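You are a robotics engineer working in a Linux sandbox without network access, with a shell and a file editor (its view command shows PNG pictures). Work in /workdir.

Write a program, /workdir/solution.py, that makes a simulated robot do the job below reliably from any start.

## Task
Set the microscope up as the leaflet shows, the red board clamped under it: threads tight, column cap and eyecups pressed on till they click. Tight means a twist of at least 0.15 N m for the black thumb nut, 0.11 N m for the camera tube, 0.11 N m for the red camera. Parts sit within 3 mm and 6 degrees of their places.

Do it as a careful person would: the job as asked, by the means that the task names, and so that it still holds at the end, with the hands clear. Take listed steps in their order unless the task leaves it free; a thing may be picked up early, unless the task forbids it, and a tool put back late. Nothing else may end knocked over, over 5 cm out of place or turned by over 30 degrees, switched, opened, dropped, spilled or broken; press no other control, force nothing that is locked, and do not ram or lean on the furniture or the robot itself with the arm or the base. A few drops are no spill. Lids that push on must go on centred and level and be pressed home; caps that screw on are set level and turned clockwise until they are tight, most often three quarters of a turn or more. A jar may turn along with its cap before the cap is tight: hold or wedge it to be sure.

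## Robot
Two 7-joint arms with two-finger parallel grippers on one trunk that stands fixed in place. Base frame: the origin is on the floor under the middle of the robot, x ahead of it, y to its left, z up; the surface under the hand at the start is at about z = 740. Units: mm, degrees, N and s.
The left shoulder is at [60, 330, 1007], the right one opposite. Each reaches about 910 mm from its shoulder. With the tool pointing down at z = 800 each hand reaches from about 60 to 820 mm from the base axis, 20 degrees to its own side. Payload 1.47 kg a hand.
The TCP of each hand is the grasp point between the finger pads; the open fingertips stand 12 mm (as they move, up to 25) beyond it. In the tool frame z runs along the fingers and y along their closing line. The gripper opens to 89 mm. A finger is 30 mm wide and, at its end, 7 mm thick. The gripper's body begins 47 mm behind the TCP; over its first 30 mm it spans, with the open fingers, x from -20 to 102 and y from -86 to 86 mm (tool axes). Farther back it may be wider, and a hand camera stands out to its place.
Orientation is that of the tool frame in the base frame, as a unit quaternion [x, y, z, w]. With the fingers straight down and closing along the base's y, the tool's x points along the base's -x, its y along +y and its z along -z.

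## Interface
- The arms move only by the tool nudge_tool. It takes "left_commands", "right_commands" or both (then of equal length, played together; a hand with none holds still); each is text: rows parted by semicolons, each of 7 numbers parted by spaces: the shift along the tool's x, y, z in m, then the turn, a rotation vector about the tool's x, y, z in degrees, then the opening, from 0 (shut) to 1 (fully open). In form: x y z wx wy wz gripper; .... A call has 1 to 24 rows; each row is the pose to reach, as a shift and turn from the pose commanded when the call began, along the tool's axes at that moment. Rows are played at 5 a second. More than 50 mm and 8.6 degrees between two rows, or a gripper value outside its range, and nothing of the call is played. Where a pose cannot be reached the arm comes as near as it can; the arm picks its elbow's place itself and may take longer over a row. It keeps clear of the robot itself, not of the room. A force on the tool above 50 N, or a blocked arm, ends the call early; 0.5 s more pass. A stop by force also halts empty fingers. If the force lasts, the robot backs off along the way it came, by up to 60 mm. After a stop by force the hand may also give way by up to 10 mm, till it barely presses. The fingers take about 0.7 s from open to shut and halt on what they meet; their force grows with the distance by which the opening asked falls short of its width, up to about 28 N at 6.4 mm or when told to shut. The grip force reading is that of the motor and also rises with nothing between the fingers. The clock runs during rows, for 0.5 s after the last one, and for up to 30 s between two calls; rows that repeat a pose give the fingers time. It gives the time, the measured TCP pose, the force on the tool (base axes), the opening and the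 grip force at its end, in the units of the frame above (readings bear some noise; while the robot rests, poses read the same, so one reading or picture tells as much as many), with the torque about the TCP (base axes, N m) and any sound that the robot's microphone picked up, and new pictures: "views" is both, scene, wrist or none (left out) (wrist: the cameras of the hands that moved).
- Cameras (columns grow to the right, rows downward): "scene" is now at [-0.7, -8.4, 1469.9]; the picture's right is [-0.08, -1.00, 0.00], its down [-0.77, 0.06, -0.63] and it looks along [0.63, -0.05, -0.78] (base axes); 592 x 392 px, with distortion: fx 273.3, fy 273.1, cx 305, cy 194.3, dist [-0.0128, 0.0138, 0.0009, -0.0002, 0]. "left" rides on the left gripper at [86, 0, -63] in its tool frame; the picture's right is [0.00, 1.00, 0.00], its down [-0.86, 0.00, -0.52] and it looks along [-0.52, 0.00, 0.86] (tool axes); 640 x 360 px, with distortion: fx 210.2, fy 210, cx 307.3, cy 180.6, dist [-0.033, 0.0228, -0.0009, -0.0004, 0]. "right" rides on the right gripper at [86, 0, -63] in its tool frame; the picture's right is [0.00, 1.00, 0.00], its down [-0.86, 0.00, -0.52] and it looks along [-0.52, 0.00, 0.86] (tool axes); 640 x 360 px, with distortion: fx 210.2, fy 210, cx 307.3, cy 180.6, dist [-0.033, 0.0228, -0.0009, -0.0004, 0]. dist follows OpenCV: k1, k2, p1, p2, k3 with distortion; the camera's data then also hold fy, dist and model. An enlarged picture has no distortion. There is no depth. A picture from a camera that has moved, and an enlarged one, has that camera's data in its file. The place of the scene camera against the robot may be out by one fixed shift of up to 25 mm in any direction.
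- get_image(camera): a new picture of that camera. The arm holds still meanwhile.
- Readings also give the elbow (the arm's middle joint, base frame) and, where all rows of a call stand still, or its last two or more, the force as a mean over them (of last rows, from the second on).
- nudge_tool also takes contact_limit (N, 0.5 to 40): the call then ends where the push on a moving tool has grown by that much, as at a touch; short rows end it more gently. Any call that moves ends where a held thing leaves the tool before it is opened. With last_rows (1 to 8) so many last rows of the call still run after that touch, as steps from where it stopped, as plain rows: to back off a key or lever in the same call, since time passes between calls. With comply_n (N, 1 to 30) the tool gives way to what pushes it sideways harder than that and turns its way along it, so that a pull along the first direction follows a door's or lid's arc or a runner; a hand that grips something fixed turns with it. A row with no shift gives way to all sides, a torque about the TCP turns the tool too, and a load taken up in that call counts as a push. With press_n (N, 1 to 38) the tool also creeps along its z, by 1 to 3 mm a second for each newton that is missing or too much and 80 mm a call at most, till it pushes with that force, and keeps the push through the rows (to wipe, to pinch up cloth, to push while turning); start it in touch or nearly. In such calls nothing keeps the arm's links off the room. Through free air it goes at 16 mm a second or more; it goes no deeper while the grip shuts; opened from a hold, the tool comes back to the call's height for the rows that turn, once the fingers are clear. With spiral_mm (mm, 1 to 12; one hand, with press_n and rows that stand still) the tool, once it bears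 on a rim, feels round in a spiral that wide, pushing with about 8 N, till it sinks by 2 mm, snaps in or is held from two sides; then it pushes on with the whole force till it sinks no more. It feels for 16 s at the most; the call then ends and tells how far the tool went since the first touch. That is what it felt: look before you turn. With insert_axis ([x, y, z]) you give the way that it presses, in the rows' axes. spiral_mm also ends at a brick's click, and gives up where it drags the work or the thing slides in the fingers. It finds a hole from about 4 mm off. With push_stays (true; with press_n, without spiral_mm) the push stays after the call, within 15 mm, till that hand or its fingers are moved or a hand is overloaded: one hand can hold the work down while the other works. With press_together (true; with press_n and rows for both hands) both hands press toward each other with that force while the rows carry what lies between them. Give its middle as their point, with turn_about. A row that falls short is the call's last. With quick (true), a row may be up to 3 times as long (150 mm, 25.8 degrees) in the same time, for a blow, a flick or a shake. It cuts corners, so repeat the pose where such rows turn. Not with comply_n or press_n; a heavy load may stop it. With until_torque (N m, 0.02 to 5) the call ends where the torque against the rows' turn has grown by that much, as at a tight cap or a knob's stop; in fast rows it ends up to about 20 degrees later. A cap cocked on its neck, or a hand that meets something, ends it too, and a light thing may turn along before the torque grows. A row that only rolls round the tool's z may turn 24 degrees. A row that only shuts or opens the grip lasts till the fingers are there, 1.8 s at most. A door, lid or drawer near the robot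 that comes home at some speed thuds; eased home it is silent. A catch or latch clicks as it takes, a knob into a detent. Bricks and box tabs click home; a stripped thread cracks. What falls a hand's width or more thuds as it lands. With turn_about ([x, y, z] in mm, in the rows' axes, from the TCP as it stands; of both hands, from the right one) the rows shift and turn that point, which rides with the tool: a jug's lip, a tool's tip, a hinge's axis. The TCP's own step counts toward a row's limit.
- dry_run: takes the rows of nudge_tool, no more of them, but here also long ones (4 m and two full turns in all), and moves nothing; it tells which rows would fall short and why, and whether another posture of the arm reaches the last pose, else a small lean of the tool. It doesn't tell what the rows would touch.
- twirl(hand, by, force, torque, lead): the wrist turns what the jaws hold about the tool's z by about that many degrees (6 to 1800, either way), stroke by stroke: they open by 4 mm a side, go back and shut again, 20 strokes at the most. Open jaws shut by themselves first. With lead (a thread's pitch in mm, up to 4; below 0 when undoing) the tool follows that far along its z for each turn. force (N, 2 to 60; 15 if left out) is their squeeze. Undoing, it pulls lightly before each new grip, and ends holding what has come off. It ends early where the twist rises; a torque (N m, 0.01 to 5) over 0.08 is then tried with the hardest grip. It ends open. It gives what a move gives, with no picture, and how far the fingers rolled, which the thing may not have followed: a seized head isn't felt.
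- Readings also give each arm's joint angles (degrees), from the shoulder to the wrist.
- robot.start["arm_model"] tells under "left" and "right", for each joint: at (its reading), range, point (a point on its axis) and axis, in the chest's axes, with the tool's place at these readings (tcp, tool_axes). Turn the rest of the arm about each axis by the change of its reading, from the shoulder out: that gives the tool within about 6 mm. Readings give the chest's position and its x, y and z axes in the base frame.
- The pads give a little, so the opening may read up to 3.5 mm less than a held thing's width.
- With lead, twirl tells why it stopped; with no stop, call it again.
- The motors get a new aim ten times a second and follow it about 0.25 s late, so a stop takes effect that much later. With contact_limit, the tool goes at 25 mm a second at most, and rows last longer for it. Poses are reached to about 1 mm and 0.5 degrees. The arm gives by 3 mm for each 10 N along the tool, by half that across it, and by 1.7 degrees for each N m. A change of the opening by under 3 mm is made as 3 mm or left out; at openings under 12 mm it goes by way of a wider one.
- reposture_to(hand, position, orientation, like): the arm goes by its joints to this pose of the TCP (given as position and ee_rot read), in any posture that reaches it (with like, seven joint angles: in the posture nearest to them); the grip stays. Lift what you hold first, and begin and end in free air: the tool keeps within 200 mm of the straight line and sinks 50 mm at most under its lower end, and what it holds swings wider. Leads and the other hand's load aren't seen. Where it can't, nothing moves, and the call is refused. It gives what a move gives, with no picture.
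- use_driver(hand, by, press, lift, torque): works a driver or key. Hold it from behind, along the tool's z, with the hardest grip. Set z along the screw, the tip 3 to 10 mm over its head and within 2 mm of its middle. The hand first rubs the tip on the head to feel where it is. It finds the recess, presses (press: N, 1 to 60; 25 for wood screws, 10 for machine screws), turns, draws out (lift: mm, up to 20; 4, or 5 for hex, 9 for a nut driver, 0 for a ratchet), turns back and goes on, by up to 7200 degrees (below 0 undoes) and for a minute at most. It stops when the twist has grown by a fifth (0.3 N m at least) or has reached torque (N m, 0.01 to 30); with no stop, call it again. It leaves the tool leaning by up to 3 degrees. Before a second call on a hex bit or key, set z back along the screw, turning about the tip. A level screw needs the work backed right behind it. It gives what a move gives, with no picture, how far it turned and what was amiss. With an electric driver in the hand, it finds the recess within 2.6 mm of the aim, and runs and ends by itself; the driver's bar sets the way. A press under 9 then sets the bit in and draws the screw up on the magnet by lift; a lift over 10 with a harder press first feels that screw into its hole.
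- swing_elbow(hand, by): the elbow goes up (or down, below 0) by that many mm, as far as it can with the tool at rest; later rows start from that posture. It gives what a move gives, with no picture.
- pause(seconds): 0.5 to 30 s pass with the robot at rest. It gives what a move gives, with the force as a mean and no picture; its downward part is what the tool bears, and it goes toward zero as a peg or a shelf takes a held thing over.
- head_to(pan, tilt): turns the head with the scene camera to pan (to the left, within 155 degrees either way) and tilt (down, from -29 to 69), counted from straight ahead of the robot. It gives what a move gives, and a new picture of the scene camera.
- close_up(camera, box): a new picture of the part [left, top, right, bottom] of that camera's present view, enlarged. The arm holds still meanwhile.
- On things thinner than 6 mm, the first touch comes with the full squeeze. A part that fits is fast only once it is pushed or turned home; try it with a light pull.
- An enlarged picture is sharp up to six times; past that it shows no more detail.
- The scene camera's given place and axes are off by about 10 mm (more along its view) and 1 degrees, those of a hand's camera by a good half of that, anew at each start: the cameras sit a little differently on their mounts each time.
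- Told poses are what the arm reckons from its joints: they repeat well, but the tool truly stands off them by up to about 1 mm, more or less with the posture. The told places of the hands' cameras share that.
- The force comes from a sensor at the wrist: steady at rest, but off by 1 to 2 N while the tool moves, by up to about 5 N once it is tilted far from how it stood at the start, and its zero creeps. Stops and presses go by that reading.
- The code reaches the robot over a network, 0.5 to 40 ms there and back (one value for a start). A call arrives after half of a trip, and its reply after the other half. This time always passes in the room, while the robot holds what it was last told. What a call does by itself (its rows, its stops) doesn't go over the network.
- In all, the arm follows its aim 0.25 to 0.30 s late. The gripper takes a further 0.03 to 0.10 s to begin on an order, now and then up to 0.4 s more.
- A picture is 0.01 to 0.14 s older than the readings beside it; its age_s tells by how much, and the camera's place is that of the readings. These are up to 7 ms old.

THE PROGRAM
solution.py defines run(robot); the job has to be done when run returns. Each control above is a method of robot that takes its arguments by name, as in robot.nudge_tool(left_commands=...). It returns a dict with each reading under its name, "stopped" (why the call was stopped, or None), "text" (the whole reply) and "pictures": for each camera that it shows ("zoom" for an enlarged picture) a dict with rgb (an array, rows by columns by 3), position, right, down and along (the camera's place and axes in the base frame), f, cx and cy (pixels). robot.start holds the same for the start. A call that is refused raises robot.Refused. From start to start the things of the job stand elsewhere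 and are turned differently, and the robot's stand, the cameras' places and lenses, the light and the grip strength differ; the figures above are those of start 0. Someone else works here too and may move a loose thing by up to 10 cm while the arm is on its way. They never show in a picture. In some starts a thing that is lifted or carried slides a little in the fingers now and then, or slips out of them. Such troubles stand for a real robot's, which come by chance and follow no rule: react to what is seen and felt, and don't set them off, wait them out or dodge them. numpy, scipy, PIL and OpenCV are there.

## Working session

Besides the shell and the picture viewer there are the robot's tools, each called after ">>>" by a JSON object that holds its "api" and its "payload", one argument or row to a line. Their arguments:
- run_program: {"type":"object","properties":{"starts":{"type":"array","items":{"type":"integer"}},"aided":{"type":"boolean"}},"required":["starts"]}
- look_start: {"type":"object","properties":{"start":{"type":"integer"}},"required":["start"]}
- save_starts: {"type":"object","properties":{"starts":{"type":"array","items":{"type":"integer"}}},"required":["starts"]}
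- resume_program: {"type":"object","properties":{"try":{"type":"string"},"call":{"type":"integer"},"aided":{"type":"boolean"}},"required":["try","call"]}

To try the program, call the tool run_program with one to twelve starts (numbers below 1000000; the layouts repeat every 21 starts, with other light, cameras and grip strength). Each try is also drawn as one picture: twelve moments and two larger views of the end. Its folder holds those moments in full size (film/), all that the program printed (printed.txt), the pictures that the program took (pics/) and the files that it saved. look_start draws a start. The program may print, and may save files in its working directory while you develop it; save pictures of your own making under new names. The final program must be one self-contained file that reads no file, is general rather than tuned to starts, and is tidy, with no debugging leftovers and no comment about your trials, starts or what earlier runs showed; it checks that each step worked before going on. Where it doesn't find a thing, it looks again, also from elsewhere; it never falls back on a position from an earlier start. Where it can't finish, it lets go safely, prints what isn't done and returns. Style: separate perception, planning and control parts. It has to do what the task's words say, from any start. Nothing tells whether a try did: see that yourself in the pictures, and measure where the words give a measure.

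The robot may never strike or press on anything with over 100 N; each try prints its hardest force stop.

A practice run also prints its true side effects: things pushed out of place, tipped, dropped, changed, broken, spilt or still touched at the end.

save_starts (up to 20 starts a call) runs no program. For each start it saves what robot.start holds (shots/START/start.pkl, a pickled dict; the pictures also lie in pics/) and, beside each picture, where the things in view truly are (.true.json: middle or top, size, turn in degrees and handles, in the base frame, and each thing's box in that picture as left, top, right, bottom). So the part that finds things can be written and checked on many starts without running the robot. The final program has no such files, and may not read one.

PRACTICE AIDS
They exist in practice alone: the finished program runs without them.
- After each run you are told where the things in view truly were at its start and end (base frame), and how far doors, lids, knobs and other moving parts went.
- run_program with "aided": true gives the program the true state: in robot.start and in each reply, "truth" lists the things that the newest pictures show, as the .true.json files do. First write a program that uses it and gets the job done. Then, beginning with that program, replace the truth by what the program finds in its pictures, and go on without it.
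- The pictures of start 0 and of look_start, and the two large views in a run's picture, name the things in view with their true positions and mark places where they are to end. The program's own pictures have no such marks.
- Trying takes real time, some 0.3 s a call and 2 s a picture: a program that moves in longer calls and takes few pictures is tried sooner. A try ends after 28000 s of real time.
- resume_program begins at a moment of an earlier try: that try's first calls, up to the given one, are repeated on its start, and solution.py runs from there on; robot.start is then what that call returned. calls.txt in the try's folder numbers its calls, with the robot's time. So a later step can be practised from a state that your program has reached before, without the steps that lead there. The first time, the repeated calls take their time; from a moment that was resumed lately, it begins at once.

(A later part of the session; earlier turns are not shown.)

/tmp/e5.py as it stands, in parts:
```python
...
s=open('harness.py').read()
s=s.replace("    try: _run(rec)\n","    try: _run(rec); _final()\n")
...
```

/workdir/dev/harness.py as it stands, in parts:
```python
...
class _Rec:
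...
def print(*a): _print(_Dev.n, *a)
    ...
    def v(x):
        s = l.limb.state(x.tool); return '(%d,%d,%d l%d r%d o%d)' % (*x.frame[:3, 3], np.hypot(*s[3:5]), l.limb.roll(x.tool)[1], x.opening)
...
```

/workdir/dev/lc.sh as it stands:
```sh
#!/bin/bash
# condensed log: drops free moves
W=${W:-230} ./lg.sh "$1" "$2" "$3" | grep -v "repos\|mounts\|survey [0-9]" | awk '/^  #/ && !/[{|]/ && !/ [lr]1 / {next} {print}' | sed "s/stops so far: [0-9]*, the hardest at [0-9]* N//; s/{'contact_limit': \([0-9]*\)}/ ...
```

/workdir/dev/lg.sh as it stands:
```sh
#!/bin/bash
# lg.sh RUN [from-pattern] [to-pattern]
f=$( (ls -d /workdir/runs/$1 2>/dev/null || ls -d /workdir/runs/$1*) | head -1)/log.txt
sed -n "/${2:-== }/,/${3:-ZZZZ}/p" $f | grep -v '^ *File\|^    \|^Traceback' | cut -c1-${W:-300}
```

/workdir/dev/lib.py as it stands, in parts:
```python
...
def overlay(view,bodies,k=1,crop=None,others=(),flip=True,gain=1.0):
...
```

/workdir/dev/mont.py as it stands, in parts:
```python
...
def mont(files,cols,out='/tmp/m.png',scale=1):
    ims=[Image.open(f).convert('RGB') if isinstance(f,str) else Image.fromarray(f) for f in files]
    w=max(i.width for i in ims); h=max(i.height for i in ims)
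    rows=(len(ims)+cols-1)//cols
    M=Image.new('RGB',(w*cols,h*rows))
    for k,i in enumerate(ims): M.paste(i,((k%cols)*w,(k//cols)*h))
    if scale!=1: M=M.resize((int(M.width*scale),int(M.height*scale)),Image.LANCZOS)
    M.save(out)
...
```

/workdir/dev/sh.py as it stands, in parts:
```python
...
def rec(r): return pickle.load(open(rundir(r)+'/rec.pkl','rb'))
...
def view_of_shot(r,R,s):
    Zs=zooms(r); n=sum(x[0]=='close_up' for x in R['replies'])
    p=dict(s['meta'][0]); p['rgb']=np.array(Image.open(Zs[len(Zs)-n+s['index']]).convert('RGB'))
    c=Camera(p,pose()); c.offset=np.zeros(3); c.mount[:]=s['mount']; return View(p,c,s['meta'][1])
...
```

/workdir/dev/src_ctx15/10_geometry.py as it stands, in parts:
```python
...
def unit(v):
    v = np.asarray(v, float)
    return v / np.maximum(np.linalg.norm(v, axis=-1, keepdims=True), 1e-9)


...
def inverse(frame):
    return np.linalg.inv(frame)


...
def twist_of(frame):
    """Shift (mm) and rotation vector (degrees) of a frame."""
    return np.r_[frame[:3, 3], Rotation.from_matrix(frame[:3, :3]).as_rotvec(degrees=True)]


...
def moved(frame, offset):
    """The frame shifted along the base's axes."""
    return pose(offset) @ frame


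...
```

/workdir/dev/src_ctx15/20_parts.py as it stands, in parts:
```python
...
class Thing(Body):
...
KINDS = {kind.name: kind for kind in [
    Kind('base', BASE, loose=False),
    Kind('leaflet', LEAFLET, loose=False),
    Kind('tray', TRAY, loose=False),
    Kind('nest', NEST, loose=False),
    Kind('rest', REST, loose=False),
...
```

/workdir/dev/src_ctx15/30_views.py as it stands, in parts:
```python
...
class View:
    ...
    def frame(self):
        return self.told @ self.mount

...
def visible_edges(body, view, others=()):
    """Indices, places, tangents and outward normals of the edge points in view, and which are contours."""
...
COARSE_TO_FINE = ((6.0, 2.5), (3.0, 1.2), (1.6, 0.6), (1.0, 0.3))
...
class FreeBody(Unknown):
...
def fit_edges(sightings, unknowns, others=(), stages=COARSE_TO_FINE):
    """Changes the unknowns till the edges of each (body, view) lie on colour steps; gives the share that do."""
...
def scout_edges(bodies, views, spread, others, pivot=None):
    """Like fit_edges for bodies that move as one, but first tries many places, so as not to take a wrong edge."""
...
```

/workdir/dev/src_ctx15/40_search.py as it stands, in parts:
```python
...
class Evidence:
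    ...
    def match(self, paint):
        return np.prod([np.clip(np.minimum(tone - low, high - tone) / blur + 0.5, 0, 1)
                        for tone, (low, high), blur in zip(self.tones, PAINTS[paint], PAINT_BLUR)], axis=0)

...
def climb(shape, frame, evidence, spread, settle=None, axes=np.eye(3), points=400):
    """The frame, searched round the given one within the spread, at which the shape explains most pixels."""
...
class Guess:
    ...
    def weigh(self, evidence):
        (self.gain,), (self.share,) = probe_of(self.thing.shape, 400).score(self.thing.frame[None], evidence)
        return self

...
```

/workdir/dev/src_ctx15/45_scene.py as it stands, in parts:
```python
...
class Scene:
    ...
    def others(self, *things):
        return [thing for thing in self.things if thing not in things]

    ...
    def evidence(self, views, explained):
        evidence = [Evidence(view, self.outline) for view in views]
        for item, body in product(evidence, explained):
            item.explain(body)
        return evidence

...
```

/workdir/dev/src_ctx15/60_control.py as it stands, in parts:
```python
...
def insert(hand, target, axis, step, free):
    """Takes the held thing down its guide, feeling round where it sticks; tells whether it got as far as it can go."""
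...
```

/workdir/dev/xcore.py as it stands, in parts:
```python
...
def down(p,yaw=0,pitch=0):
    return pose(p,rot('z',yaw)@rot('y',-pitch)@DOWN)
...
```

```bash
cd /workdir/dev; export OMP_NUM_THREADS=1 OPENBLAS_NUM_THREADS=1; grep -n "holder" ../src/20_parts.py ../src/50_plan.py | head; grep -n "def holder" -A16 ../src/20_parts.py; cat lib.py; cat > /tmp/a1.py <<'E'
import sys; sys.path.insert(0,'/workdir/dev')
from sh import *
r='031_start53'; R=rec(r); s=R['shots'][14]; v=view_of_shot(r,R,s)
O=[Thing(KINDS[n],f) for n,f in s['others']]
t=Thing(KINDS['holder'],s['prior'].copy())
ims=[overlay(v,[t],others=O,gain=1.3)]
q=scout_edges([t],[v],np.array([2,.3,1,.3,2,.3]),O,v.tool)
print(q,twist_of(inverse(v.tool)@t.frame@inverse(s['prior'])@v.tool))
ims.append(overlay(v,[t],others=O,gain=1.3))
t=Thing(KINDS['holder'],s['prior'].copy())
q=fit_edges([(t,v)],[FreeBody([t],np.array([2,.3,1,.3,2,.3]),v.tool)],O,COARSE_TO_FINE[2:])
print(q,twist_of(inverse(v.tool)@t.frame@inverse(s['prior'])@v.tool))
ims.append(overlay(v,[t],others=O,gain=1.3))
mont(ims,3)
E
python3 /tmp/a1.py
```

```text
../src/20_parts.py:189:    Kind('holder', HOLDER, 2),
../src/50_plan.py:33:    Step('holder', 'holder', 'base', shift(z=DECK), 5),
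../src/50_plan.py:34:    Step('board', 'board', 'holder', shift(z=14), 2, drop=3.2),
../src/50_plan.py:35:    *pair('clamp', 'holder', [shift(0, STUD_Y * side, 15.8) for side in SIDES], 15.5, drop=4),
../src/50_plan.py:36:    Step('left nut', 'nut', 'holder', shift(0, STUD_Y, 23.8), 11, lead=1, twist=0.15, mate='right nut'),
../src/50_plan.py:37:    Step('right nut', 'nut', 'holder', shift(0, -STUD_Y, 23.8), 11, lead=1, twist=0.15),
../src/50_plan.py:97:    'holder': [Pinch((0, 0, 9), (0,), 52, (6.5, 3.5)),
import glob,sys,pickle,time,json
sys.path.insert(0,'/workdir/dev')
def load_src(ns,upto='99'):
    for f in sorted(glob.glob('/workdir/src/*.py')):
        if f.split('/')[-1][:2]<=upto: exec(compile(open(f).read(),f,'exec'),ns)
load_src(globals())
from mont import mont
np.set_printoptions(precision=2,suppress=True,linewidth=170)
def log(n): return pickle.load(open(glob.glob('/workdir/runs/%03d_*/log.pkl'%n)[0],'rb'))
def overlay(view,bodies,k=1,crop=None,others=(),flip=True,gain=1.0):
    im=cv2.resize((255*(view.rgb/255.)**(1/gain)).astype(np.uint8),None,fx=k,fy=k,interpolation=cv2.INTER_CUBIC); al=[]
    for b in bodies:
        i,l,t,_,_=visible_edges(b,view,[o for o in list(bodies)+list(others) if o is not b])
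        if not len(l): continue
        P=carry(b.frame,l); uv=view.project(P); al.append(uv)
        d=t@b.frame[:3,:3].T*b.shape.spacing*.2
        for a,c in zip(view.project(P-d),view.project(P+d)):
            cv2.line(im,tuple(np.round(((a+.5)*k-.5)*16).astype(int).tolist()),tuple(np.round(((c+.5)*k-.5)*16).astype(int).tolist()),(0,255,0),1,cv2.LINE_AA,4)
    if crop and al:
        uv=np.vstack(al); c=(uv.min(0)+uv.max(0))/2*k; h=max((uv.max(0)-uv.min(0)).max()*k/2*1.12,20)
        s=crop/2/h; im=cv2.warpAffine(im,np.array([[s,0,crop/2-s*c[0]],[0,s,crop/2-s*c[1]]]),(crop,crop),flags=cv2.INTER_AREA if s<1 else cv2.INTER_LINEAR)
    return im[::-1,::-1].copy() if flip else im
0.4018175524667382 [-4.02  0.81  1.53 -0.27 -1.28 -0.13]
0.23390698527835982 [-0.08 -0.11 -0.2   0.02 -0.61  0.01]
```

View /tmp/m.png

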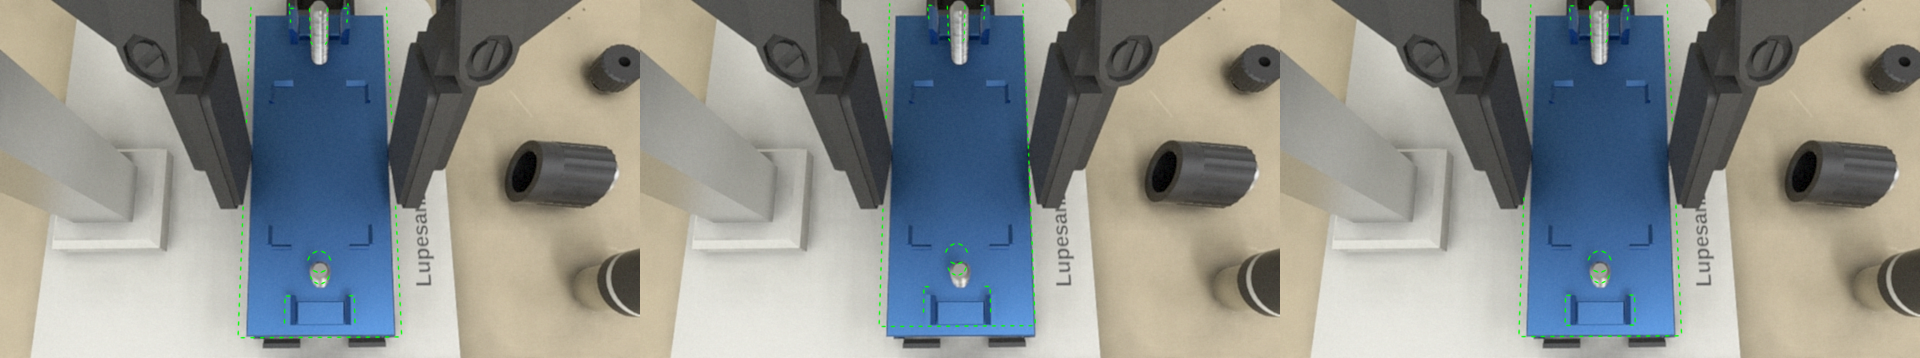

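```bash
cd /workdir/dev; W=200 ./lc.sh 031_start46 "== left eyepiece" "== right eyepiece" | head -90
```

```text
== left eyepiece  call 815  real 2413s
 plan 0.9s eyepiece left w30 g0/0.4 (530,366,740 l0 r118 o44)>(561,-108,1012 l30 r246 o37)
 refit eyepiece True (531.1 367.9 764.0) tilt 0.0 d (0.5 1.4 0.0) a0.0 q(0.74 0.57 0.45 0.59 0.73) s228
 refit eyepiece True (530.5 367.4 764.0) tilt 0.0 d (-0.6 -0.5 -0.0) a0.0 q(0.61 0.77) s229
  #820 t1583 l1 p(530.2 366.5 825.6) F(-0.1 -0.5 -1.0) T(0.09 -0.05 0.00) w44.1 g0  
  #821 t1586 l12 p(530.9 367.8 791.7) F(-0.2 -0.1 -0.4) T(0.06 -0.07 0.01) w44.1 g0 c6 
  #822 t1587 l1 p(531.0 367.8 791.8) F(-0.2 -0.2 -0.5) T(0.08 -0.09 0.01) w29.2 g28  
  #823 t1589 l8 p(530.1 367.5 831.0) F(-0.6 -0.3 -1.3) T(0.07 -0.12 -0.01) w23.1 g28 c18 
 held True (-0.6 -0.1 18.3 0.1 -4.1 0.0) q(0.23 0.24 0.23 0.23 0.23 0.64) s230
 stand True base (603.4 -138.8 740.1 0.3 -0.2 0.1) q(0.54) s232
 placed head (0.1 -0.1 -0.1 0.0 -0.2 0.1) q(0.50) s233
  #827 t1597 l1 p(513.1 -110.4 1095.4) F(-0.9 -0.5 -1.3) T(0.07 -0.25 0.03) w23.1 g28 c8 
  #828 t1602 l21 p(525.7 -110.2 1073.4) F(-0.9 -0.1 -0.5) T(0.05 -0.21 0.02) w23.1 g28 c5 row21 TOUCH
 lower left -0.1
 insert True (0.0 -0.3 -0.1)
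 held True (0.0 0.0 -0.0 0.0 0.0 0.0) q(0.67) s234
 stand True base (603.6 -139.0 740.3 0.2 -0.2 0.1) q(0.56) s236
 placed head (0.0 0.0 -0.0 0.2 -0.1 0.0) q(0.46) s237
  #832 t1607 l4 p(512.6 -109.9 1094.5) F(-0.3 -0.5 -1.3) T(0.08 -0.18 0.04) w23.1 g28 c8 
  #833 t1612 l21 p(525.5 -110.6 1073.0) F(-1.2 -0.3 -0.5) T(0.06 -0.18 0.02) w23.1 g28 c5 row21 TOUCH
 lower left -0.3
 insert True (-0.1 -0.5 -0.5)
 held True (-0.0 0.0 0.0 0.0 -0.1 0.0) q(0.67) s238
 stand True base (603.4 -138.5 740.6 0.2 -0.2 -0.0) q(0.58) s240
 placed head (0.0 -0.2 -0.0 -0.1 -0.0 -0.1) q(0.49) s241
  #837 t1616 l4 p(513.2 -109.6 1095.1) F(-0.6 -0.9 -1.4) T(0.13 -0.24 0.08) w23.1 g28 c8 
  #838 t1621 l21 p(525.7 -109.9 1073.0) F(-1.1 -0.2 -0.4) T(0.07 -0.20 0.05) w23.1 g28 c5 row21 TOUCH
 lower left -0.7
 insert True (0.1 -0.6 -0.8)
 !! TROUBLE it does not go in
  #840 t1628 l22 p(530.2 367.5 854.9) F(0.1 -0.5 -0.6) T(0.12 -0.04 0.00) w0.0 g21  heard: thud | row22 the held thing left the tool; the commanded pose is now the measu
 !! TROUBLE it slipped out of the fingers
  #841 t1628 l1 p(530.4 367.3 854.6) F(-0.2 -0.5 -0.6) T(0.11 -0.07 0.00) w10.1 g0  heard: thud, thud
  #842 t1631 l6 p(530.5 367.7 904.9) F(-0.3 0.0 -0.7) T(0.03 -0.10 -0.01) w10.1 g0 c15 
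  #863 t1656 r1 p(546.2 -279.4 1050.5) F(-1.2 0.3 1.4) T(-0.09 -0.18 0.02) w88.4 g0  
 stand True base (602.2 -139.9 739.8 0.0 0.1 -0.1) q(0.48) s253
 plan 4.2s eyepiece right w30 g7/0.7 (495,-142,740 l8 r66 o44)>(562,-109,1013 l22 r210 o37)
 refit eyepiece True (496.3 -143.5 764.0) tilt 0.0 d (0.7 -0.8 -0.0) a0.0 q(0.68 0.47 0.25 0.30 0.64) s266
 refit eyepiece True (494.4 -142.6 764.0) tilt 0.0 d (-1.9 0.8 -0.0) a0.0 q(0.37 0.33 0.31 0.30 0.32 0.36 0.13 0.18 0.64) s267
  #877 t1686 r1 p(488.8 -137.7 825.2) F(-0.9 0.7 1.4) T(-0.13 -0.11 0.02) w44.3 g0  
  #878 t1688 r12 p(492.2 -140.1 791.4) F(-0.7 0.2 1.4) T(-0.05 -0.07 0.03) w44.3 g0 c6 
  #879 t1690 r1 p(492.4 -140.1 791.5) F(-0.7 0.5 1.3) T(-0.06 -0.10 0.03) w30.0 g28  
  #880 t1692 r8 p(492.8 -141.5 831.2) F(-1.0 0.3 0.6) T(-0.08 -0.12 0.02) w30.0 g28 c18 
 held True (-0.1 0.1 0.6 0.3 -0.3 -0.0) q(0.61) s268
 stand True base (602.0 -139.3 738.8 -0.0 0.0 -0.2) q(0.55) s270
 placed head (-0.3 -0.4 -0.1 -0.2 0.3 -0.2) q(0.45) s271
  #885 t1702 r4 p(525.3 -107.3 1080.1) F(-1.0 0.7 1.0) T(-0.13 -0.04 -0.03) w30.0 g28 c8 
  #886 t1707 r21 p(538.5 -107.8 1059.0) F(-1.7 0.7 1.5) T(-0.15 -0.03 -0.02) w30.0 g28 c5 row21 TOUCH
 lower left 0.3
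 insert True (0.0 0.3 0.3)
  #887 t1708 r1 p(538.6 -107.8 1059.1) F(-1.0 0.7 1.5) T(-0.14 -0.03 -0.02) w36.3 g0  
 stand True base (602.0 -140.9 738.9 -0.2 0.0 -0.5) q(0.56) s273
 placed head (-0.3 0.1 -0.1 0.2 0.5 -0.4) q(0.46) s274
 placed eyepiece (0.3 -1.4 -0.3 -0.1 0.1 0.1) q(0.68) s275
 check felt (0.1 0.0 0.3 -0.3 0.1 -0.0) seen (-1.2 -0.3 -0.3 -0.2 0.1 -0.0) at (549.6 -108.9 1032.4)
== right eyepiece  call 892  real 2588s
```

```bash
cd /workdir/dev; W=210 ./lc.sh 031_start44 "== zoom" "== left eyepiece" | grep -v "refit\|c18\|c6 " | head -120
```

```text
== zoom  call 542  real 1777s
 plan 0.5s zoom left w56 g7/0.8 (570,342,740 l7 r149 o70)>(602,-37,861 l8 r34 o63)
  #549 t1042 l1 p(571.6 342.2 820.7) F(2.5 0.3 2.5) T(0.04 -0.05 0.02) w54.0 g28  
 held True (5.1 0.0 33.8 -0.2 1.2 0.1) q(0.17 0.18 0.12 0.15 0.16 0.18 0.21 0.55) s112
 stand True base (602.6 -39.7 739.6 0.1 -0.1 -0.3) q(0.50) s114
 placed arm (-0.0 0.0 0.2 -0.1 -0.2 0.2) q(0.45) s115
  #555 t1055 l4 p(599.1 -39.6 1032.0) F(0.3 -0.1 -4.6) T(0.05 0.07 0.02) w45.9 g27 c8 
  #556 t1060 l21 p(601.0 -38.6 976.8) F(0.1 -0.5 -2.5) T(-0.04 0.04 0.02) w45.9 g27 c5 row21 TOUCH
 lower left 0.6
 insert True (0.4 -0.7 0.6)
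 held True (-0.1 -0.1 0.1 -0.2 -0.1 0.1) q(0.48 0.48 0.47 0.30 0.22 0.25 0.18 0.19) s116
 stand True base (602.5 -39.9 739.7 -0.1 -0.0 -0.4) q(0.55) s118
 placed arm (-0.2 -0.0 0.4 -0.1 -0.5 0.0) q(0.55) s119
  #560 t1065 l5 p(598.2 -36.4 1029.2) F(0.0 0.2 -4.4) T(-0.01 0.02 0.02) w45.9 g27 c8 
  #561 t1070 l21 p(599.5 -38.3 976.9) F(0.4 -0.9 -1.9) T(0.02 0.07 0.06) w45.9 g27 c5 row21 TOUCH
 lower left 0.9
 insert True (-0.0 -1.0 0.9)
 held True (0.0 -0.0 0.0 -0.1 -0.0 0.0) q(0.49 0.49 0.36 0.30 0.22 0.21 0.20 0.24) s120
 stand True base (603.0 -39.8 739.6 -0.1 -0.1 -0.3) q(0.57) s122
 placed arm (0.2 -0.1 0.1 -0.1 -0.0 -0.0) q(0.57) s123
  #565 t1076 l5 p(599.3 -36.5 1029.7) F(0.0 -0.3 -4.2) T(0.04 0.01 0.03) w45.9 g28 c8 
  #566 t1080 l21 p(599.7 -37.7 977.2) F(0.0 -0.8 -1.5) T(-0.03 0.15 0.04) w45.9 g27 c5 row20 TOUCH
 lower left 1.2
 insert True (-0.5 -0.6 1.2)
 !! TROUBLE it does not go in
 held True (0.1 0.0 0.0 -0.1 -0.3 -0.0) q(0.61) s124
  #571 t1092 l2 p(571.6 341.9 868.0) F(0.1 -0.3 -4.4) T(0.04 0.03 0.02) w45.9 g27 c8 
  #572 t1095 l16 p(571.6 342.0 855.4) F(0.1 -0.2 -3.4) T(0.06 0.00 0.03) w45.9 g28 c5 row13 TOUCH
 lower left 0.4
  #573 t1096 l1 p(571.7 342.0 855.5) F(0.1 -0.3 -0.4) T(0.06 0.00 0.03) w70.7 g0  
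 stand True base (602.7 -39.8 738.9 -0.1 -0.0 -0.4) q(0.50) s136
 plan 0.3s zoom left w46 g7/0.3 (570,342,740 l7 r149 o60)>(603,-38,860 l8 r35 o53)
  #609 t1145 l1 p(575.2 339.8 886.0) F(-0.1 -0.2 -0.2) T(0.05 -0.02 0.03) w59.6 g0  
 !! TROUBLE the fingers met something
  #611 t1148 l1 p(573.9 340.0 869.8) F(-0.2 -0.4 -0.1) T(0.06 -0.02 0.02) w68.8 g0  
  #612 t1150 l6 p(579.8 336.2 919.7) F(-0.1 -0.3 -0.3) T(0.06 -0.01 0.01) w68.8 g0 c15 
 stand True base (601.9 -39.9 739.8 -0.1 0.1 -0.4) q(0.44) s162
 plan 0.3s zoom left w46 g7/0.3 (631,368,740 l7 r147 o60)>(602,-38,861 l8 r34 o53)
  #649 t1207 l1 p(631.7 368.8 851.2) F(-0.5 -0.6 -0.2) T(0.10 -0.03 0.01) w45.9 g28  
 held True (0.5 -0.1 0.1 -0.1 -0.0 0.0) q(0.51) s177
 stand True base (602.0 -39.8 738.8 -0.0 -0.0 -0.3) q(0.52) s179
 placed arm (0.4 -0.1 -0.1 -0.1 0.1 -0.1) q(0.53) s180
  #655 t1219 l5 p(599.1 -37.4 1025.0) F(0.1 -0.3 -4.2) T(0.07 0.01 0.01) w45.9 g28 c8 
  #656 t1224 l21 p(600.4 -37.4 972.8) F(-0.1 -1.1 -1.8) T(0.13 0.05 0.04) w45.9 g28 c5 row21 TOUCH
 lower left 1.0
 insert True (0.2 -0.3 1.0)
  #657 t1225 l1 p(600.7 -36.6 972.7) F(0.3 -0.3 -0.4) T(0.06 0.03 0.02) w52.5 g0  
 stand True base (602.3 -39.5 739.0 0.2 -0.1 -0.3) q(0.51) s182
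 placed arm (0.2 0.3 0.3 -0.0 -0.4 0.8) q(0.62) s183
 placed zoom (-1.3 1.0 0.1 0.2 1.1 0.1) q(0.64) s184
 check felt (-0.4 -0.3 1.0 0.0 0.3 -0.0) seen (-1.7 0.7 0.1 0.2 1.4 0.1) at (608.7 -38.7 914.0)
== head  call 662  real 2018s
 plan 0.6s head left w54 g15/0.6 (451,165,746 l14 r200 o68)>(599,-38,948 l14 r36 o61)
  #667 t1240 l1 p(446.4 166.6 827.4) F(0.4 -0.4 -0.2) T(0.07 0.05 0.00) w68.5 g0  
  #669 t1245 l1 p(437.6 165.6 794.5) F(-0.1 0.0 0.1) T(0.19 0.03 0.01) w54.0 g28  
 held False (0.0 0.0 0.0 0.0 0.0 -0.0) q(0.10 0.11 0.40 0.18 0.23 0.28 0.17 0.19) s187
 stand True base (602.2 -39.7 738.6 0.1 -0.0 -0.4) q(0.40) s189
 placed zoom (0.1 -0.2 -0.1 0.1 -0.5 0.2) q(0.26) s190
  #675 t1259 l4 p(609.8 -39.5 1024.7) F(0.0 -0.9 -2.3) T(0.09 -0.01 0.06) w54.0 g28 c8 row4 TOUCH
 lower left 28.0
 insert False (0.1 -0.6 28.0)
 held False (0.0 0.0 0.0 0.0 0.0 -0.0) q(0.12 0.11 0.31 0.17 0.27 0.30 0.20 0.21) s191
 stand True base (602.6 -39.7 739.2 0.1 0.1 -0.3) q(0.41) s193
 placed zoom (0.2 -0.2 0.0 0.1 0.0 -0.1) q(0.29) s194
  #679 t1263 l4 p(610.4 -39.9 1024.1) F(-0.3 -0.5 -2.8) T(0.08 0.04 0.03) w54.0 g27 c8 row4 TOUCH
 lower left 26.8
 insert False (-0.6 -0.6 26.8)
 held False (-0.0 0.0 0.0 0.0 0.0 -0.0) q(0.07 0.16 0.29 0.18 0.28 0.30 0.21 0.22) s195
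 stand True base (602.4 -39.9 739.4 0.0 0.0 -0.4) q(0.38) s197
 placed zoom (-0.4 1.4 -0.0 -0.3 -0.3 -0.7) q(0.14) s198
  #683 t1268 l4 p(609.0 -37.8 1025.2) F(-3.0 -1.5 -4.0) T(0.10 0.33 0.05) w54.0 g28 c8 
  #684 t1268 l21 p(609.5 -37.0 1025.3) F(-1.2 -1.6 -7.5) T(0.05 0.01 0.05) w54.0 g28 c5 row2 TOUCH
 lower left 27.8
 insert False (0.2 0.2 27.8)
 !! TROUBLE it does not go in
 held False (0.0 0.0 0.0 0.0 -0.0 0.0) q(0.10 0.10 0.22 0.20 0.27 0.33 0.24 0.20) s199
  #689 t1280 l6 p(437.7 165.2 814.1) F(-0.3 -0.3 -2.7) T(0.13 0.10 0.00) w54.0 g28 c8 row6 TOUCH
 lower left 19.6
  #690 t1281 l1 p(437.9 165.1 814.2) F(0.0 -0.6 -0.3) T(0.11 0.01 0.00) w68.5 g0  
 stand True base (602.6 -39.3 739.6 0.3 -0.0 -0.4) q(0.45) s209
 plan 0.5s head left w54 g15/0.6 (448,164,747 l21 r199 o68)>(598,-37,949 l15 r36 o61)
  #728 t1367 l1 p(455.3 164.9 829.5) F(0.3 -0.5 0.0) T(0.07 0.02 0.00) w68.5 g0  
  #730 t1372 l1 p(441.7 164.4 797.0) F(0.1 -0.7 0.0) T(0.15 0.01 -0.01) w54.0 g28  
 held True (-1.3 0.1 0.3 0.0 -1.0 -0.0) q(0.36 0.37 0.36 0.17 0.15 0.09 0.10 0.10) s222
 stand True base (602.2 -39.9 739.6 0.1 0.2 -0.4) q(0.47) s224
 placed zoom (-0.6 -1.7 0.1 0.4 0.4 -0.0) q(0.61) s225
  #736 t1387 l5 p(609.3 -40.1 1021.8) F(-0.2 -0.7 -4.0) T(0.12 -0.11 0.04) w54.0 g27 c8 
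  #737 t1389 l21 p(609.8 -39.5 1012.5) F(2.6 -1.0 -2.5) T(0.10 -0.16 0.03) w54.0 g28 c5 row10 TOUCH
 lower left 14.9
  #738 t1390 l1 p(609.8 -39.5 1012.5) F(2.8 -1.2 -2.2) T(0.07 -0.14 0.03) w54.0 g27  
  #739 t1393 l3 p(610.5 -39.9 996.7) F(0.4 -0.7 -1.6) T(0.08 -0.10 0.04) w54.0 g28 {'press_n': 10, 'spiral_mm': 4} the left tool went since the first touch: [0.5, -0.3, -15.6] | stopped in row 3 (left han
 insert True (1.3 0.2 -0.9)
  #740 t1394 l1 p(610.5 -39.9 996.8) F(0.0 -0.6 0.0) T(0.10 0.02 0.04) w60.7 g0  
 stand True base (603.0 -40.0 739.2 0.0 -0.0 -0.2) q(0.51) s227
 placed zoom (-0.0 -0.0 0.0 -0.0 0.1 0.0) q(0.59) s228
 placed head (-0.6 -0.2 -0.7 -0.3 -0.6 0.0) q(0.43) s229
 check felt (1.9 0.2 -1.1 -0.1 -0.8 -0.1) seen (1.3 0.0 -0.7 -0.4 -1.3 -0.1) at (590.1 -39.3 992.2)
== left eyepiece  call 745  real 2240s
```

```bash
cd /workdir/dev; export OMP_NUM_THREADS=1 OPENBLAS_NUM_THREADS=1; sed -n '/^class Guess/,/^def /p' ../src/40_search.py; cat > /tmp/a2.py <<'E'
import sys; sys.path.insert(0,'/workdir/dev')
import glob,re,collections
import numpy as np
Q=collections.defaultdict(list)
for f in sorted(glob.glob('/workdir/runs/0[23][0-9]_*/log.txt')):
    r=f.split('/')[-2]
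    if int(r[:3])<26: continue
    kind=None; w=''
    for l in open(f):
        m=re.match(r' plan \S+ (\w+) (\w+) w(\d+) g(\d+)',l)
        if m: kind=m.group(1); w=m.group(3)+'/'+m.group(4)
        m=re.match(r' held (\w+) \((.*?)\) q\((.*?)\) shot (\d+)',l)
        if m:
            d=np.array(m.group(2).split(),float); q=np.array(m.group(3).split(),float)
            if m.group(1)=='False' or np.hypot(d[0],d[2])>3.5 or abs(d[4])>5: print(r,m.group(4),kind,w,m.group(1),d[[0,2,4]],q)
            else: Q[kind].append(q[0])
for k,v in Q.items(): print(k,len(v),np.percentile(v,[0,5,25,50,95]).round(2))
E
python3 /tmp/a2.py
```

```text
class Guess:
    thing: Thing
    gain: float = 0.0
    share: float = 0.0
    support: float = 0.0
    poise: float = 1.0

    LIKELY, FAIR, SURE, CLEAR = 0.2, 0.28, 0.38, 0.5

    def weigh(self, evidence):
        (self.gain,), (self.share,) = probe_of(self.thing.shape, 400).score(self.thing.frame[None], evidence)
        return self

    def prop(self, others):
        """Discounts a guess that is out of balance, the more if it has nothing to lean on."""
        points = carry(self.thing.frame, probe_of(self.thing.shape, 200).points[:3].T)
        near = [other for other in others if np.linalg.norm(other.centre - points[0]) < other.shape.radius + 150]
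        leans = any(other.distance(points).min() < 4 for other in near)
        self.poise = np.interp(self.thing.kind.unrest(self.thing.frame), (3, 8), (1, 0.9 if leans else 0.5))
        return self

    @property
    def odds(self):
        return self.poise * (1 - 0.2 * min(self.thing.kind.oddness(self.thing.frame) / 30, 1))

    @property
    def merit(self):
        return self.gain * max(self.support - 0.1, 0.01) * self.odds


def views_of(body, evidence, most=4):
026_start11 357 cap 16/89 True [ 5.2 -3.4  2.3] [0.45 0.59]
026_start18 262 cap 34/145 True [-3.3  7.  10.4] [0.4  0.39 0.4  0.39 0.53]
026_start18 292 cap 34/145 True [-3.8  6.9  9.8] [0.4  0.41 0.38 0.39 0.52]
026_start18 301 cap 34/145 True [-3.2  6.6 10.1] [0.38 0.39 0.39 0.38 0.53]
026_start18 310 cap 34/145 True [-6.9 12.3 10.4] [0.38 0.43 0.39 0.41 0.42 0.56]
026_start18 342 cap 34/145 True [-3.8  7.2  9.8] [0.4  0.45 0.4  0.4  0.54]
026_start18 351 cap 34/145 True [-4.   7.3 10.3] [0.39 0.39 0.4  0.39 0.54]
026_start18 359 cap 34/145 True [-4.3  7.5 10.4] [0.38 0.4  0.38 0.39 0.55]
026_start4 329 cap 34/50 True [ 2.8 -3.7  1.9] [0.42 0.58]
026_start5 79 cap 34/50 True [ 6.2 13.3  0.4] [0.48 0.54 0.5  0.44 0.6 ]
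027_start18 99 cap 34/145 False [-0. -0.  0.] [0.02 0.03 0.06 0.04 0.03 0.03 0.04 0.04]
027_start4 110 cap 34/60 True [-4.8  3.8 -5.6] [0.48 0.61]
028_start28 36 holder 6/27 True [ 3.2 -1.8 -9.7] [0.19 0.26 0.27 0.21 0.17 0.19 0.1  0.12]
028_start29 108 zoom 46/42 True [-4.9  4.5  2.3] [0.4  0.76]
028_start34 133 eyecup 35/14 True [-3.8 -0.  -0.1] [0.34 0.36]
028_start34 139 eyecup 35/0 True [-4.  -0.   0.5] [0.33 0.36]
028_start38 36 holder 52/7 True [-0.6  6.6 -3.7] [0.43 0.43 0.49 0.71]
028_start39 108 arm 52/14 True [ 3.3 -2.3  0.1] [0.52]
028_start40 60 nut 24/27 True [  4.   -0.6 -10.8] [0.33 0.7 ]
028_start40 240 lamp 24/7 True [ 6.  13.9 -1.4] [0.28 0.28 0.21 0.6 ]
028_start40 243 lamp 24/7 True [-3.8  4.4  1.6] [0.45 0.63]
029_start42 145 eyecup 35/0 False [ 0.  0. -0.] [0.09 0.1 ]
029_start43 239 lamp 24/27 True [4.3 1.2 1.9] [0.71]
029_start46 36 holder 6/27 True [-4.5 -1.1 11.5] [0.16 0.28 0.14 0.16 0.11 0.14 0.09 0.11]
029_start46 114 arm 52/34 True [10.3 14.8  0.4] [0.16 0.16 0.13 0.28 0.53]
029_start47 83 nut 24/0 True [-2.4  2.7  1.7] [0.46 0.6 ]
029_start49 36 holder 6/27 True [ 1.9  0.2 -8.8] [0.19 0.24 0.23 0.22 0.16 0.2  0.09 0.11]
029_start51 88 sleeve 38/27 True [-1.5  5.4  0.4] [0.39 0.76]
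029_start51 184 zoom 46/42 True [-2.8  3.3 -0.8] [0.75]
029_start51 242 camera 46/27 True [-1.8  5.   4.8] [0.47 0.65]
029_start52 74 lamp 6/34 False [-0. -0. -0.] [0.17 0.18 0.22 0.19 0.25 0.23 0.1  0.2 ]
029_start55 109 arm 52/14 True [ 3.2 -2.5  0.2] [0.52]
029_start55 168 eyecup 35/0 False [ 0.  0. -0.] [0.08 0.08]
029_start55 195 eyecup 35/0 False [ 0.  0. -0.] [0.08 0.09]
029_start57 14 holder 52/7 True [-3.8  1.5  0.7] [0.67]
029_start58 36 holder 6/7 True [  2.6   3.5 -17.4] [0.11 0.51]
031_start44 112 zoom 56/7 True [ 5.1 33.8  1.2] [0.17 0.18 0.12 0.15 0.16 0.18 0.21 0.55]
031_start44 187 head 54/15 False [0. 0. 0.] [0.1  0.11 0.4  0.18 0.23 0.28 0.17 0.19]
031_start44 191 head 54/15 False [0. 0. 0.] [0.12 0.11 0.31 0.17 0.27 0.3  0.2  0.21]
031_start44 195 head 54/15 False [-0.  0.  0.] [0.07 0.16 0.29 0.18 0.28 0.3  0.21 0.22]
031_start44 199 head 54/15 False [ 0.  0. -0.] [0.1  0.1  0.22 0.2  0.27 0.33 0.24 0.2 ]
031_start46 36 holder 6/27 False [ 0. -0.  0.] [0.08 0.08 0.19 0.07 0.06 0.05 0.08 0.08]
031_start46 183 zoom 56/15 True [ 1.1  5.2 -2.1] [0.26 0.49 0.53 0.53 0.25 0.16 0.27 0.23]
031_start46 230 eyepiece 30/0 True [-0.6 18.3 -4.1] [0.23 0.24 0.23 0.23 0.23 0.64]
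031_start47 154 tube 29/7 True [-2.7 16.4 -0.8] [0.27 0.29 0.26 0.46 0.6 ]
031_start53 14 holder 52/21 True [-7.   6.5 -1.2] [0.4  0.61]
031_start56 32 clamp 16/7 True [-1.8  5.2  2.6] [0.46 0.75]
031_start57 66 sleeve 47/50 True [10.1 -3.9  0.2] [0.02 0.38 0.04 0.17 0.15 0.15 0.17 0.18]
031_start57 72 sleeve 38/27 True [3.2 2.7 0. ] [0.38 0.63]
031_start60 14 holder 52/7 True [-0.8  5.9 -1.6] [0.33 0.71]
031_start60 105 arm 52/14 True [ 3.1 -2.4 -0.1] [0.49 0.45 0.12 0.2  0.18 0.18 0.18 0.15]
031_start60 222 lamp 24/27 True [ 6.   5.3 -1. ] [0.44 0.69]
031_start61 14 holder 52/7 True [-3.1  2.1  0.2] [0.72]
031_start61 129 head 54/7 True [ 3.3 -2.  -0.6] [0.65]
031_start63 109 head 30/19 False [-0.  0. -0.] [0.07 0.06 0.3  0.07 0.06 0.06 0.08 0.07]
cap 106 [0.38 0.45 0.55 0.68 0.96]
eyecup 53 [0.24 0.26 0.29 0.31 0.34]
nut 92 [0.43 0.52 0.58 0.61 0.78]
board 88 [0.43 0.49 0.89 0.9  0.92]
holder 35 [0.63 0.66 0.67 0.7  0.76]
clamp 93 [0.53 0.8  0.85 0.89 0.96]
sleeve 31 [0.54 0.66 0.69 0.75 0.88]
tube 76 [0.45 0.5  0.55 0.58 0.77]
arm 30 [0.35 0.39 0.45 0.54 0.6 ]
zoom 35 [0.39 0.44 0.5  0.58 0.76]
head 31 [0.24 0.3  0.34 0.51 0.68]
eyepiece 60 [0.41 0.59 0.64 0.65 0.69]
camera 25 [0.49 0.5  0.61 0.64 0.73]
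lamp 84 [0.1  0.52 0.63 0.72 0.88]
```

```bash
cd /workdir/dev; export OMP_NUM_THREADS=1 OPENBLAS_NUM_THREADS=1; cat > h2.py <<'E'
"""candidates of the held fit on chosen shots"""
import sys; sys.path.insert(0,'/workdir/dev')
from sh import *
def load(r,k,R=None):
    R=R or rec(r); s=R['shots'][k]; v=view_of_shot(r,R,s); v.camera.table_colour=s['colour']
    sc=Scene(); sc.things=[Thing(KINDS[n],f) for n,f in s['others']]; sc.outline=np.array(list(R['states'].values())[0]['outline'])
    t=Thing(KINDS[s['things'][0][0]],s['prior'].copy()); sc.things.append(t)
    return sc,t,v,s
def off(v,a,b): return twist_of(inverse(v.tool)@a@inverse(b)@v.tool)
if __name__=='__main__':
  ims=[]
  for a in sys.argv[1:]:
    r,k=a.split(':'); sc,t,v,s=load(r,int(k)); O=sc.others(t); tool=v.tool; down=unit(tool[:3,1]*tool[2,1]-Z); ev=sc.evidence([v],O); C=[]
    print(a,t.kind.name,'down',(down@tool[:3,:3]).round(2))
    for slide,cl in [(0,0),(0,1),(14,1),(28,1)]+[(x,0) for x in range(4,41,4)]:
        t0=time.time(); tr=Thing(t.kind,moved(t.frame,slide*down))
        if cl: tr.frame=climb(tr.shape,tr.frame,ev,(5,0,5,0,8,0),axes=tool[:3,:3])
        q=scout_edges([tr],[v],np.array([2.5,.3,2,.3,3,.3]),O,tool); g=Guess(tr,support=q).weigh(ev); C.append(g)
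        print('  ',slide,cl,'q%.2f'%q,'share %.2f'%g.share,off(v,tr.frame,t.frame)[[0,2,4]].round(1),len(visible_edges(tr,v,O)[0]),'%.2fs'%(time.time()-t0))
    b=max(C,key=lambda g:g.support); ims.append(overlay(v,[b.thing],others=O,gain=1.5))
  mont(ims,min(3,len(ims)))
E
python3 h2.py 031_start53:14 031_start44:187 031_start44:222 031_start57:66 031_start63:109 031_start46:36
```

```text
031_start53:14 holder down [-0.38 -0.    0.93]
   0 0 q0.62 share 0.36 [-6.2  6.8 -1.1] 158 0.60s
   0 1 q0.78 share 0.39 [-2.9  8.3 -1.7] 171 0.09s
   14 1 q0.78 share 0.39 [-2.9  8.3 -1.7] 171 0.07s
   28 1 q0.78 share 0.39 [-2.9  8.3 -1.7] 171 0.07s
   4 0 q0.77 share 0.39 [-2.9  8.2 -1.5] 171 0.09s
   8 0 q0.78 share 0.39 [-2.9  8.3 -1.6] 171 0.08s
   12 0 q0.78 share 0.39 [-2.9  8.3 -1.6] 171 0.06s
   16 0 q0.78 share 0.39 [-2.9  8.4 -1.7] 171 0.06s
   20 0 q0.31 share 0.27 [-2.9 14.  -0.4] 175 0.06s
   24 0 q0.19 share 0.39 [-8.7 19.9  2.1] 175 0.06s
   28 0 q0.14 share 0.43 [-10.   25.7   0.2] 173 0.06s
   32 0 q0.05 share 0.28 [-10.   31.6   3.4] 175 0.06s
   36 0 q0.06 share 0.36 [-11.9  34.2   1.9] 157 0.06s
   40 0 q0.10 share 0.43 [-14.4  37.3   0.3] 165 0.06s
031_start44:187 head down [0.25 0.   0.97]
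   0 0 q0.10 share -0.18 [ 4.  1. -2.] 192 0.36s
   0 1 q0.15 share -0.03 [  3.1  18.7 -11.4] 258 0.09s
   14 1 q0.40 share -0.02 [ 8.4 14.3 -8.7] 269 0.08s
   28 1 q0.12 share 0.00 [ 1.8 55.  15. ] 284 0.09s
   4 0 q0.05 share -0.19 [-2.1  5.6  2.6] 195 0.06s
   8 0 q0.08 share -0.18 [ 3.4 11.5  4.2] 252 0.08s
   12 0 q0.23 share -0.06 [ 8.1 15.3 -2.5] 282 0.08s
   16 0 q0.28 share -0.10 [ 8.  15.4 -3.4] 284 0.08s
   20 0 q0.21 share -0.07 [ 8.2 16.   0.4] 272 0.09s
   24 0 q0.17 share -0.06 [ 6.8 20.8 -2. ] 274 0.08s
   28 0 q0.18 share -0.04 [ 5.2 27.5 -3.6] 273 0.08s
   32 0 q0.20 share -0.03 [ 5.  27.9 -4.2] 276 0.09s
   36 0 q0.15 share -0.05 [ 3.7 34.2 -1.4] 282 0.08s
   40 0 q0.11 share -0.07 [ 4.8 40.3 -3.7] 271 0.08s
031_start44:222 head down [ 0.27 -0.    0.96]
   0 0 q0.37 share -0.03 [-1.2 -0.  -1.2] 177 0.06s
   0 1 q0.36 share -0.03 [-1.3  0.2 -1.1] 177 0.06s
   14 1 q0.16 share -0.02 [-16.3  44.   10.3] 289 0.10s
   28 1 q0.18 share -0.04 [ 6.6 48.4 47.1] 191 0.07s
   4 0 q0.36 share -0.03 [-1.3  0.2 -1.1] 177 0.06s
   8 0 q0.19 share -0.11 [-3.6  4.1 -3.8] 231 0.07s
   12 0 q0.11 share -0.17 [ 3.4 11.9  0.1] 272 0.09s
   16 0 q0.09 share -0.17 [ 2.9 11.9 -3.2] 273 0.08s
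   20 0 q0.08 share -0.19 [ 0.8 19.  -3.1] 285 0.08s
   24 0 q0.09 share -0.18 [-0.4 23.5 -1.9] 277 0.09s
   28 0 q0.08 share -0.18 [ 6.7 27.  -2.2] 277 0.08s
   32 0 q0.08 share -0.17 [ 6.6 27.8 -1.7] 284 0.09s
   36 0 q0.07 share -0.16 [ 5.  34.5 -4.3] 274 0.09s
   40 0 q0.09 share -0.19 [ 3.7 40.5 -5. ] 267 0.07s
031_start57:66 sleeve down [ 0.77 -0.    0.64]
   0 0 q0.13 share 0.01 [ 2.2 -1.9  4.9] 63 0.33s
   0 1 q0.06 share 0.09 [ 16.8   1.4 -31.4] 65 0.05s
   14 1 q0.03 share 0.15 [ 23.5  30.8 -38.9] 161 0.06s
   28 1 q0.08 share 0.10 [ 13.3  14.8 -23.9] 80 0.05s
   4 0 q0.14 share -0.03 [5.3 0.3 4.9] 57 0.04s
   8 0 q0.13 share -0.01 [8.6 2.7 4.9] 61 0.04s
   12 0 q0.13 share -0.01 [11.9  4.8  4.7] 69 0.04s
   16 0 q0.13 share 0.01 [15.1  7.   4.7] 66 0.04s
   20 0 q0.14 share -0.01 [18.2  9.3  4.8] 62 0.04s
   24 0 q0.13 share -0.02 [21.8 12.1  5. ] 61 0.04s
   28 0 q0.13 share -0.01 [25.  14.2  4.8] 59 0.04s
   32 0 q0.14 share 0.02 [27.9 16.1  4.8] 59 0.04s
   36 0 q0.13 share -0.02 [31.6 19.   4.9] 58 0.04s
   40 0 q0.12 share -0.01 [34.7 21.2  4.9] 55 0.04s
031_start63:109 head down [0. 0. 1.]
   0 0 q0.06 share -0.11 [ 2.   0.  -2.6] 237 0.09s
   0 1 q0.33 share 0.22 [-19.3  10.3  44.7] 169 0.08s
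   14 1 q0.33 share 0.21 [-19.3  10.3  44.8] 169 0.08s
   28 1 q0.31 share 0.24 [-21.   11.2  45.8] 165 0.08s
   4 0 q0.05 share -0.11 [-2.3  3.1 -0.1] 248 0.08s
   8 0 q0.06 share -0.10 [-2.8  7.1 -2.9] 246 0.08s
   12 0 q0.07 share -0.05 [ 0.3 13.4  3.9] 227 0.08s
   16 0 q0.06 share -0.04 [-1.2 15.3  3.4] 228 0.08s
   20 0 q0.06 share 0.00 [ 3.6 22.2  1.1] 214 0.08s
   24 0 q0.07 share -0.01 [ 3.2 24.1 -1. ] 211 0.07s
   28 0 q0.06 share -0.00 [ 0.6 28.2 -2.3] 218 0.07s
   32 0 q0.06 share -0.01 [-1.8 30.5 -3. ] 221 0.07s
   36 0 q0.03 share 0.03 [ 4.4 36.9  3.6] 210 0.07s
   40 0 q0.04 share 0.03 [ 5.4 41.2  3.2] 205 0.07s
031_start46:36 holder down [-0.47 -0.    0.88]
   0 0 q0.08 share 0.16 [ 0.  -1.   2.9] 168 0.07s
   0 1 q0.20 share 0.18 [-24.7   5.   23.3] 199 0.07s
   14 1 q0.09 share 0.30 [ 11.5   8.4 -26.7] 155 0.06s
   28 1 q0.09 share 0.31 [ 11.9   8.9 -27. ] 155 0.06s
   4 0 q0.08 share 0.16 [0.5 5.5 0.5] 164 0.06s
   8 0 q0.06 share 0.24 [-6.1  6.4 -3. ] 159 0.06s
   12 0 q0.05 share 0.25 [-7.7  8.8 -2. ] 162 0.06s
   16 0 q0.06 share 0.23 [-8.1 13.3 -0.2] 164 0.05s
   20 0 q0.05 share 0.24 [-9.2 17.7 -0.1] 157 0.05s
   24 0 q0.09 share 0.22 [-10.2  22.2   0.5] 156 0.05s
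   28 0 q0.08 share 0.23 [-12.   24.2   1.9] 153 0.05s
   32 0 q0.06 share 0.23 [-13.8  27.5   2.2] 151 0.05s
   36 0 q0.06 share 0.26 [-17.7  31.2  -1. ] 145 0.05s
   40 0 q0.05 share 0.29 [-20.5  34.7  -2. ] 141 0.05s
```

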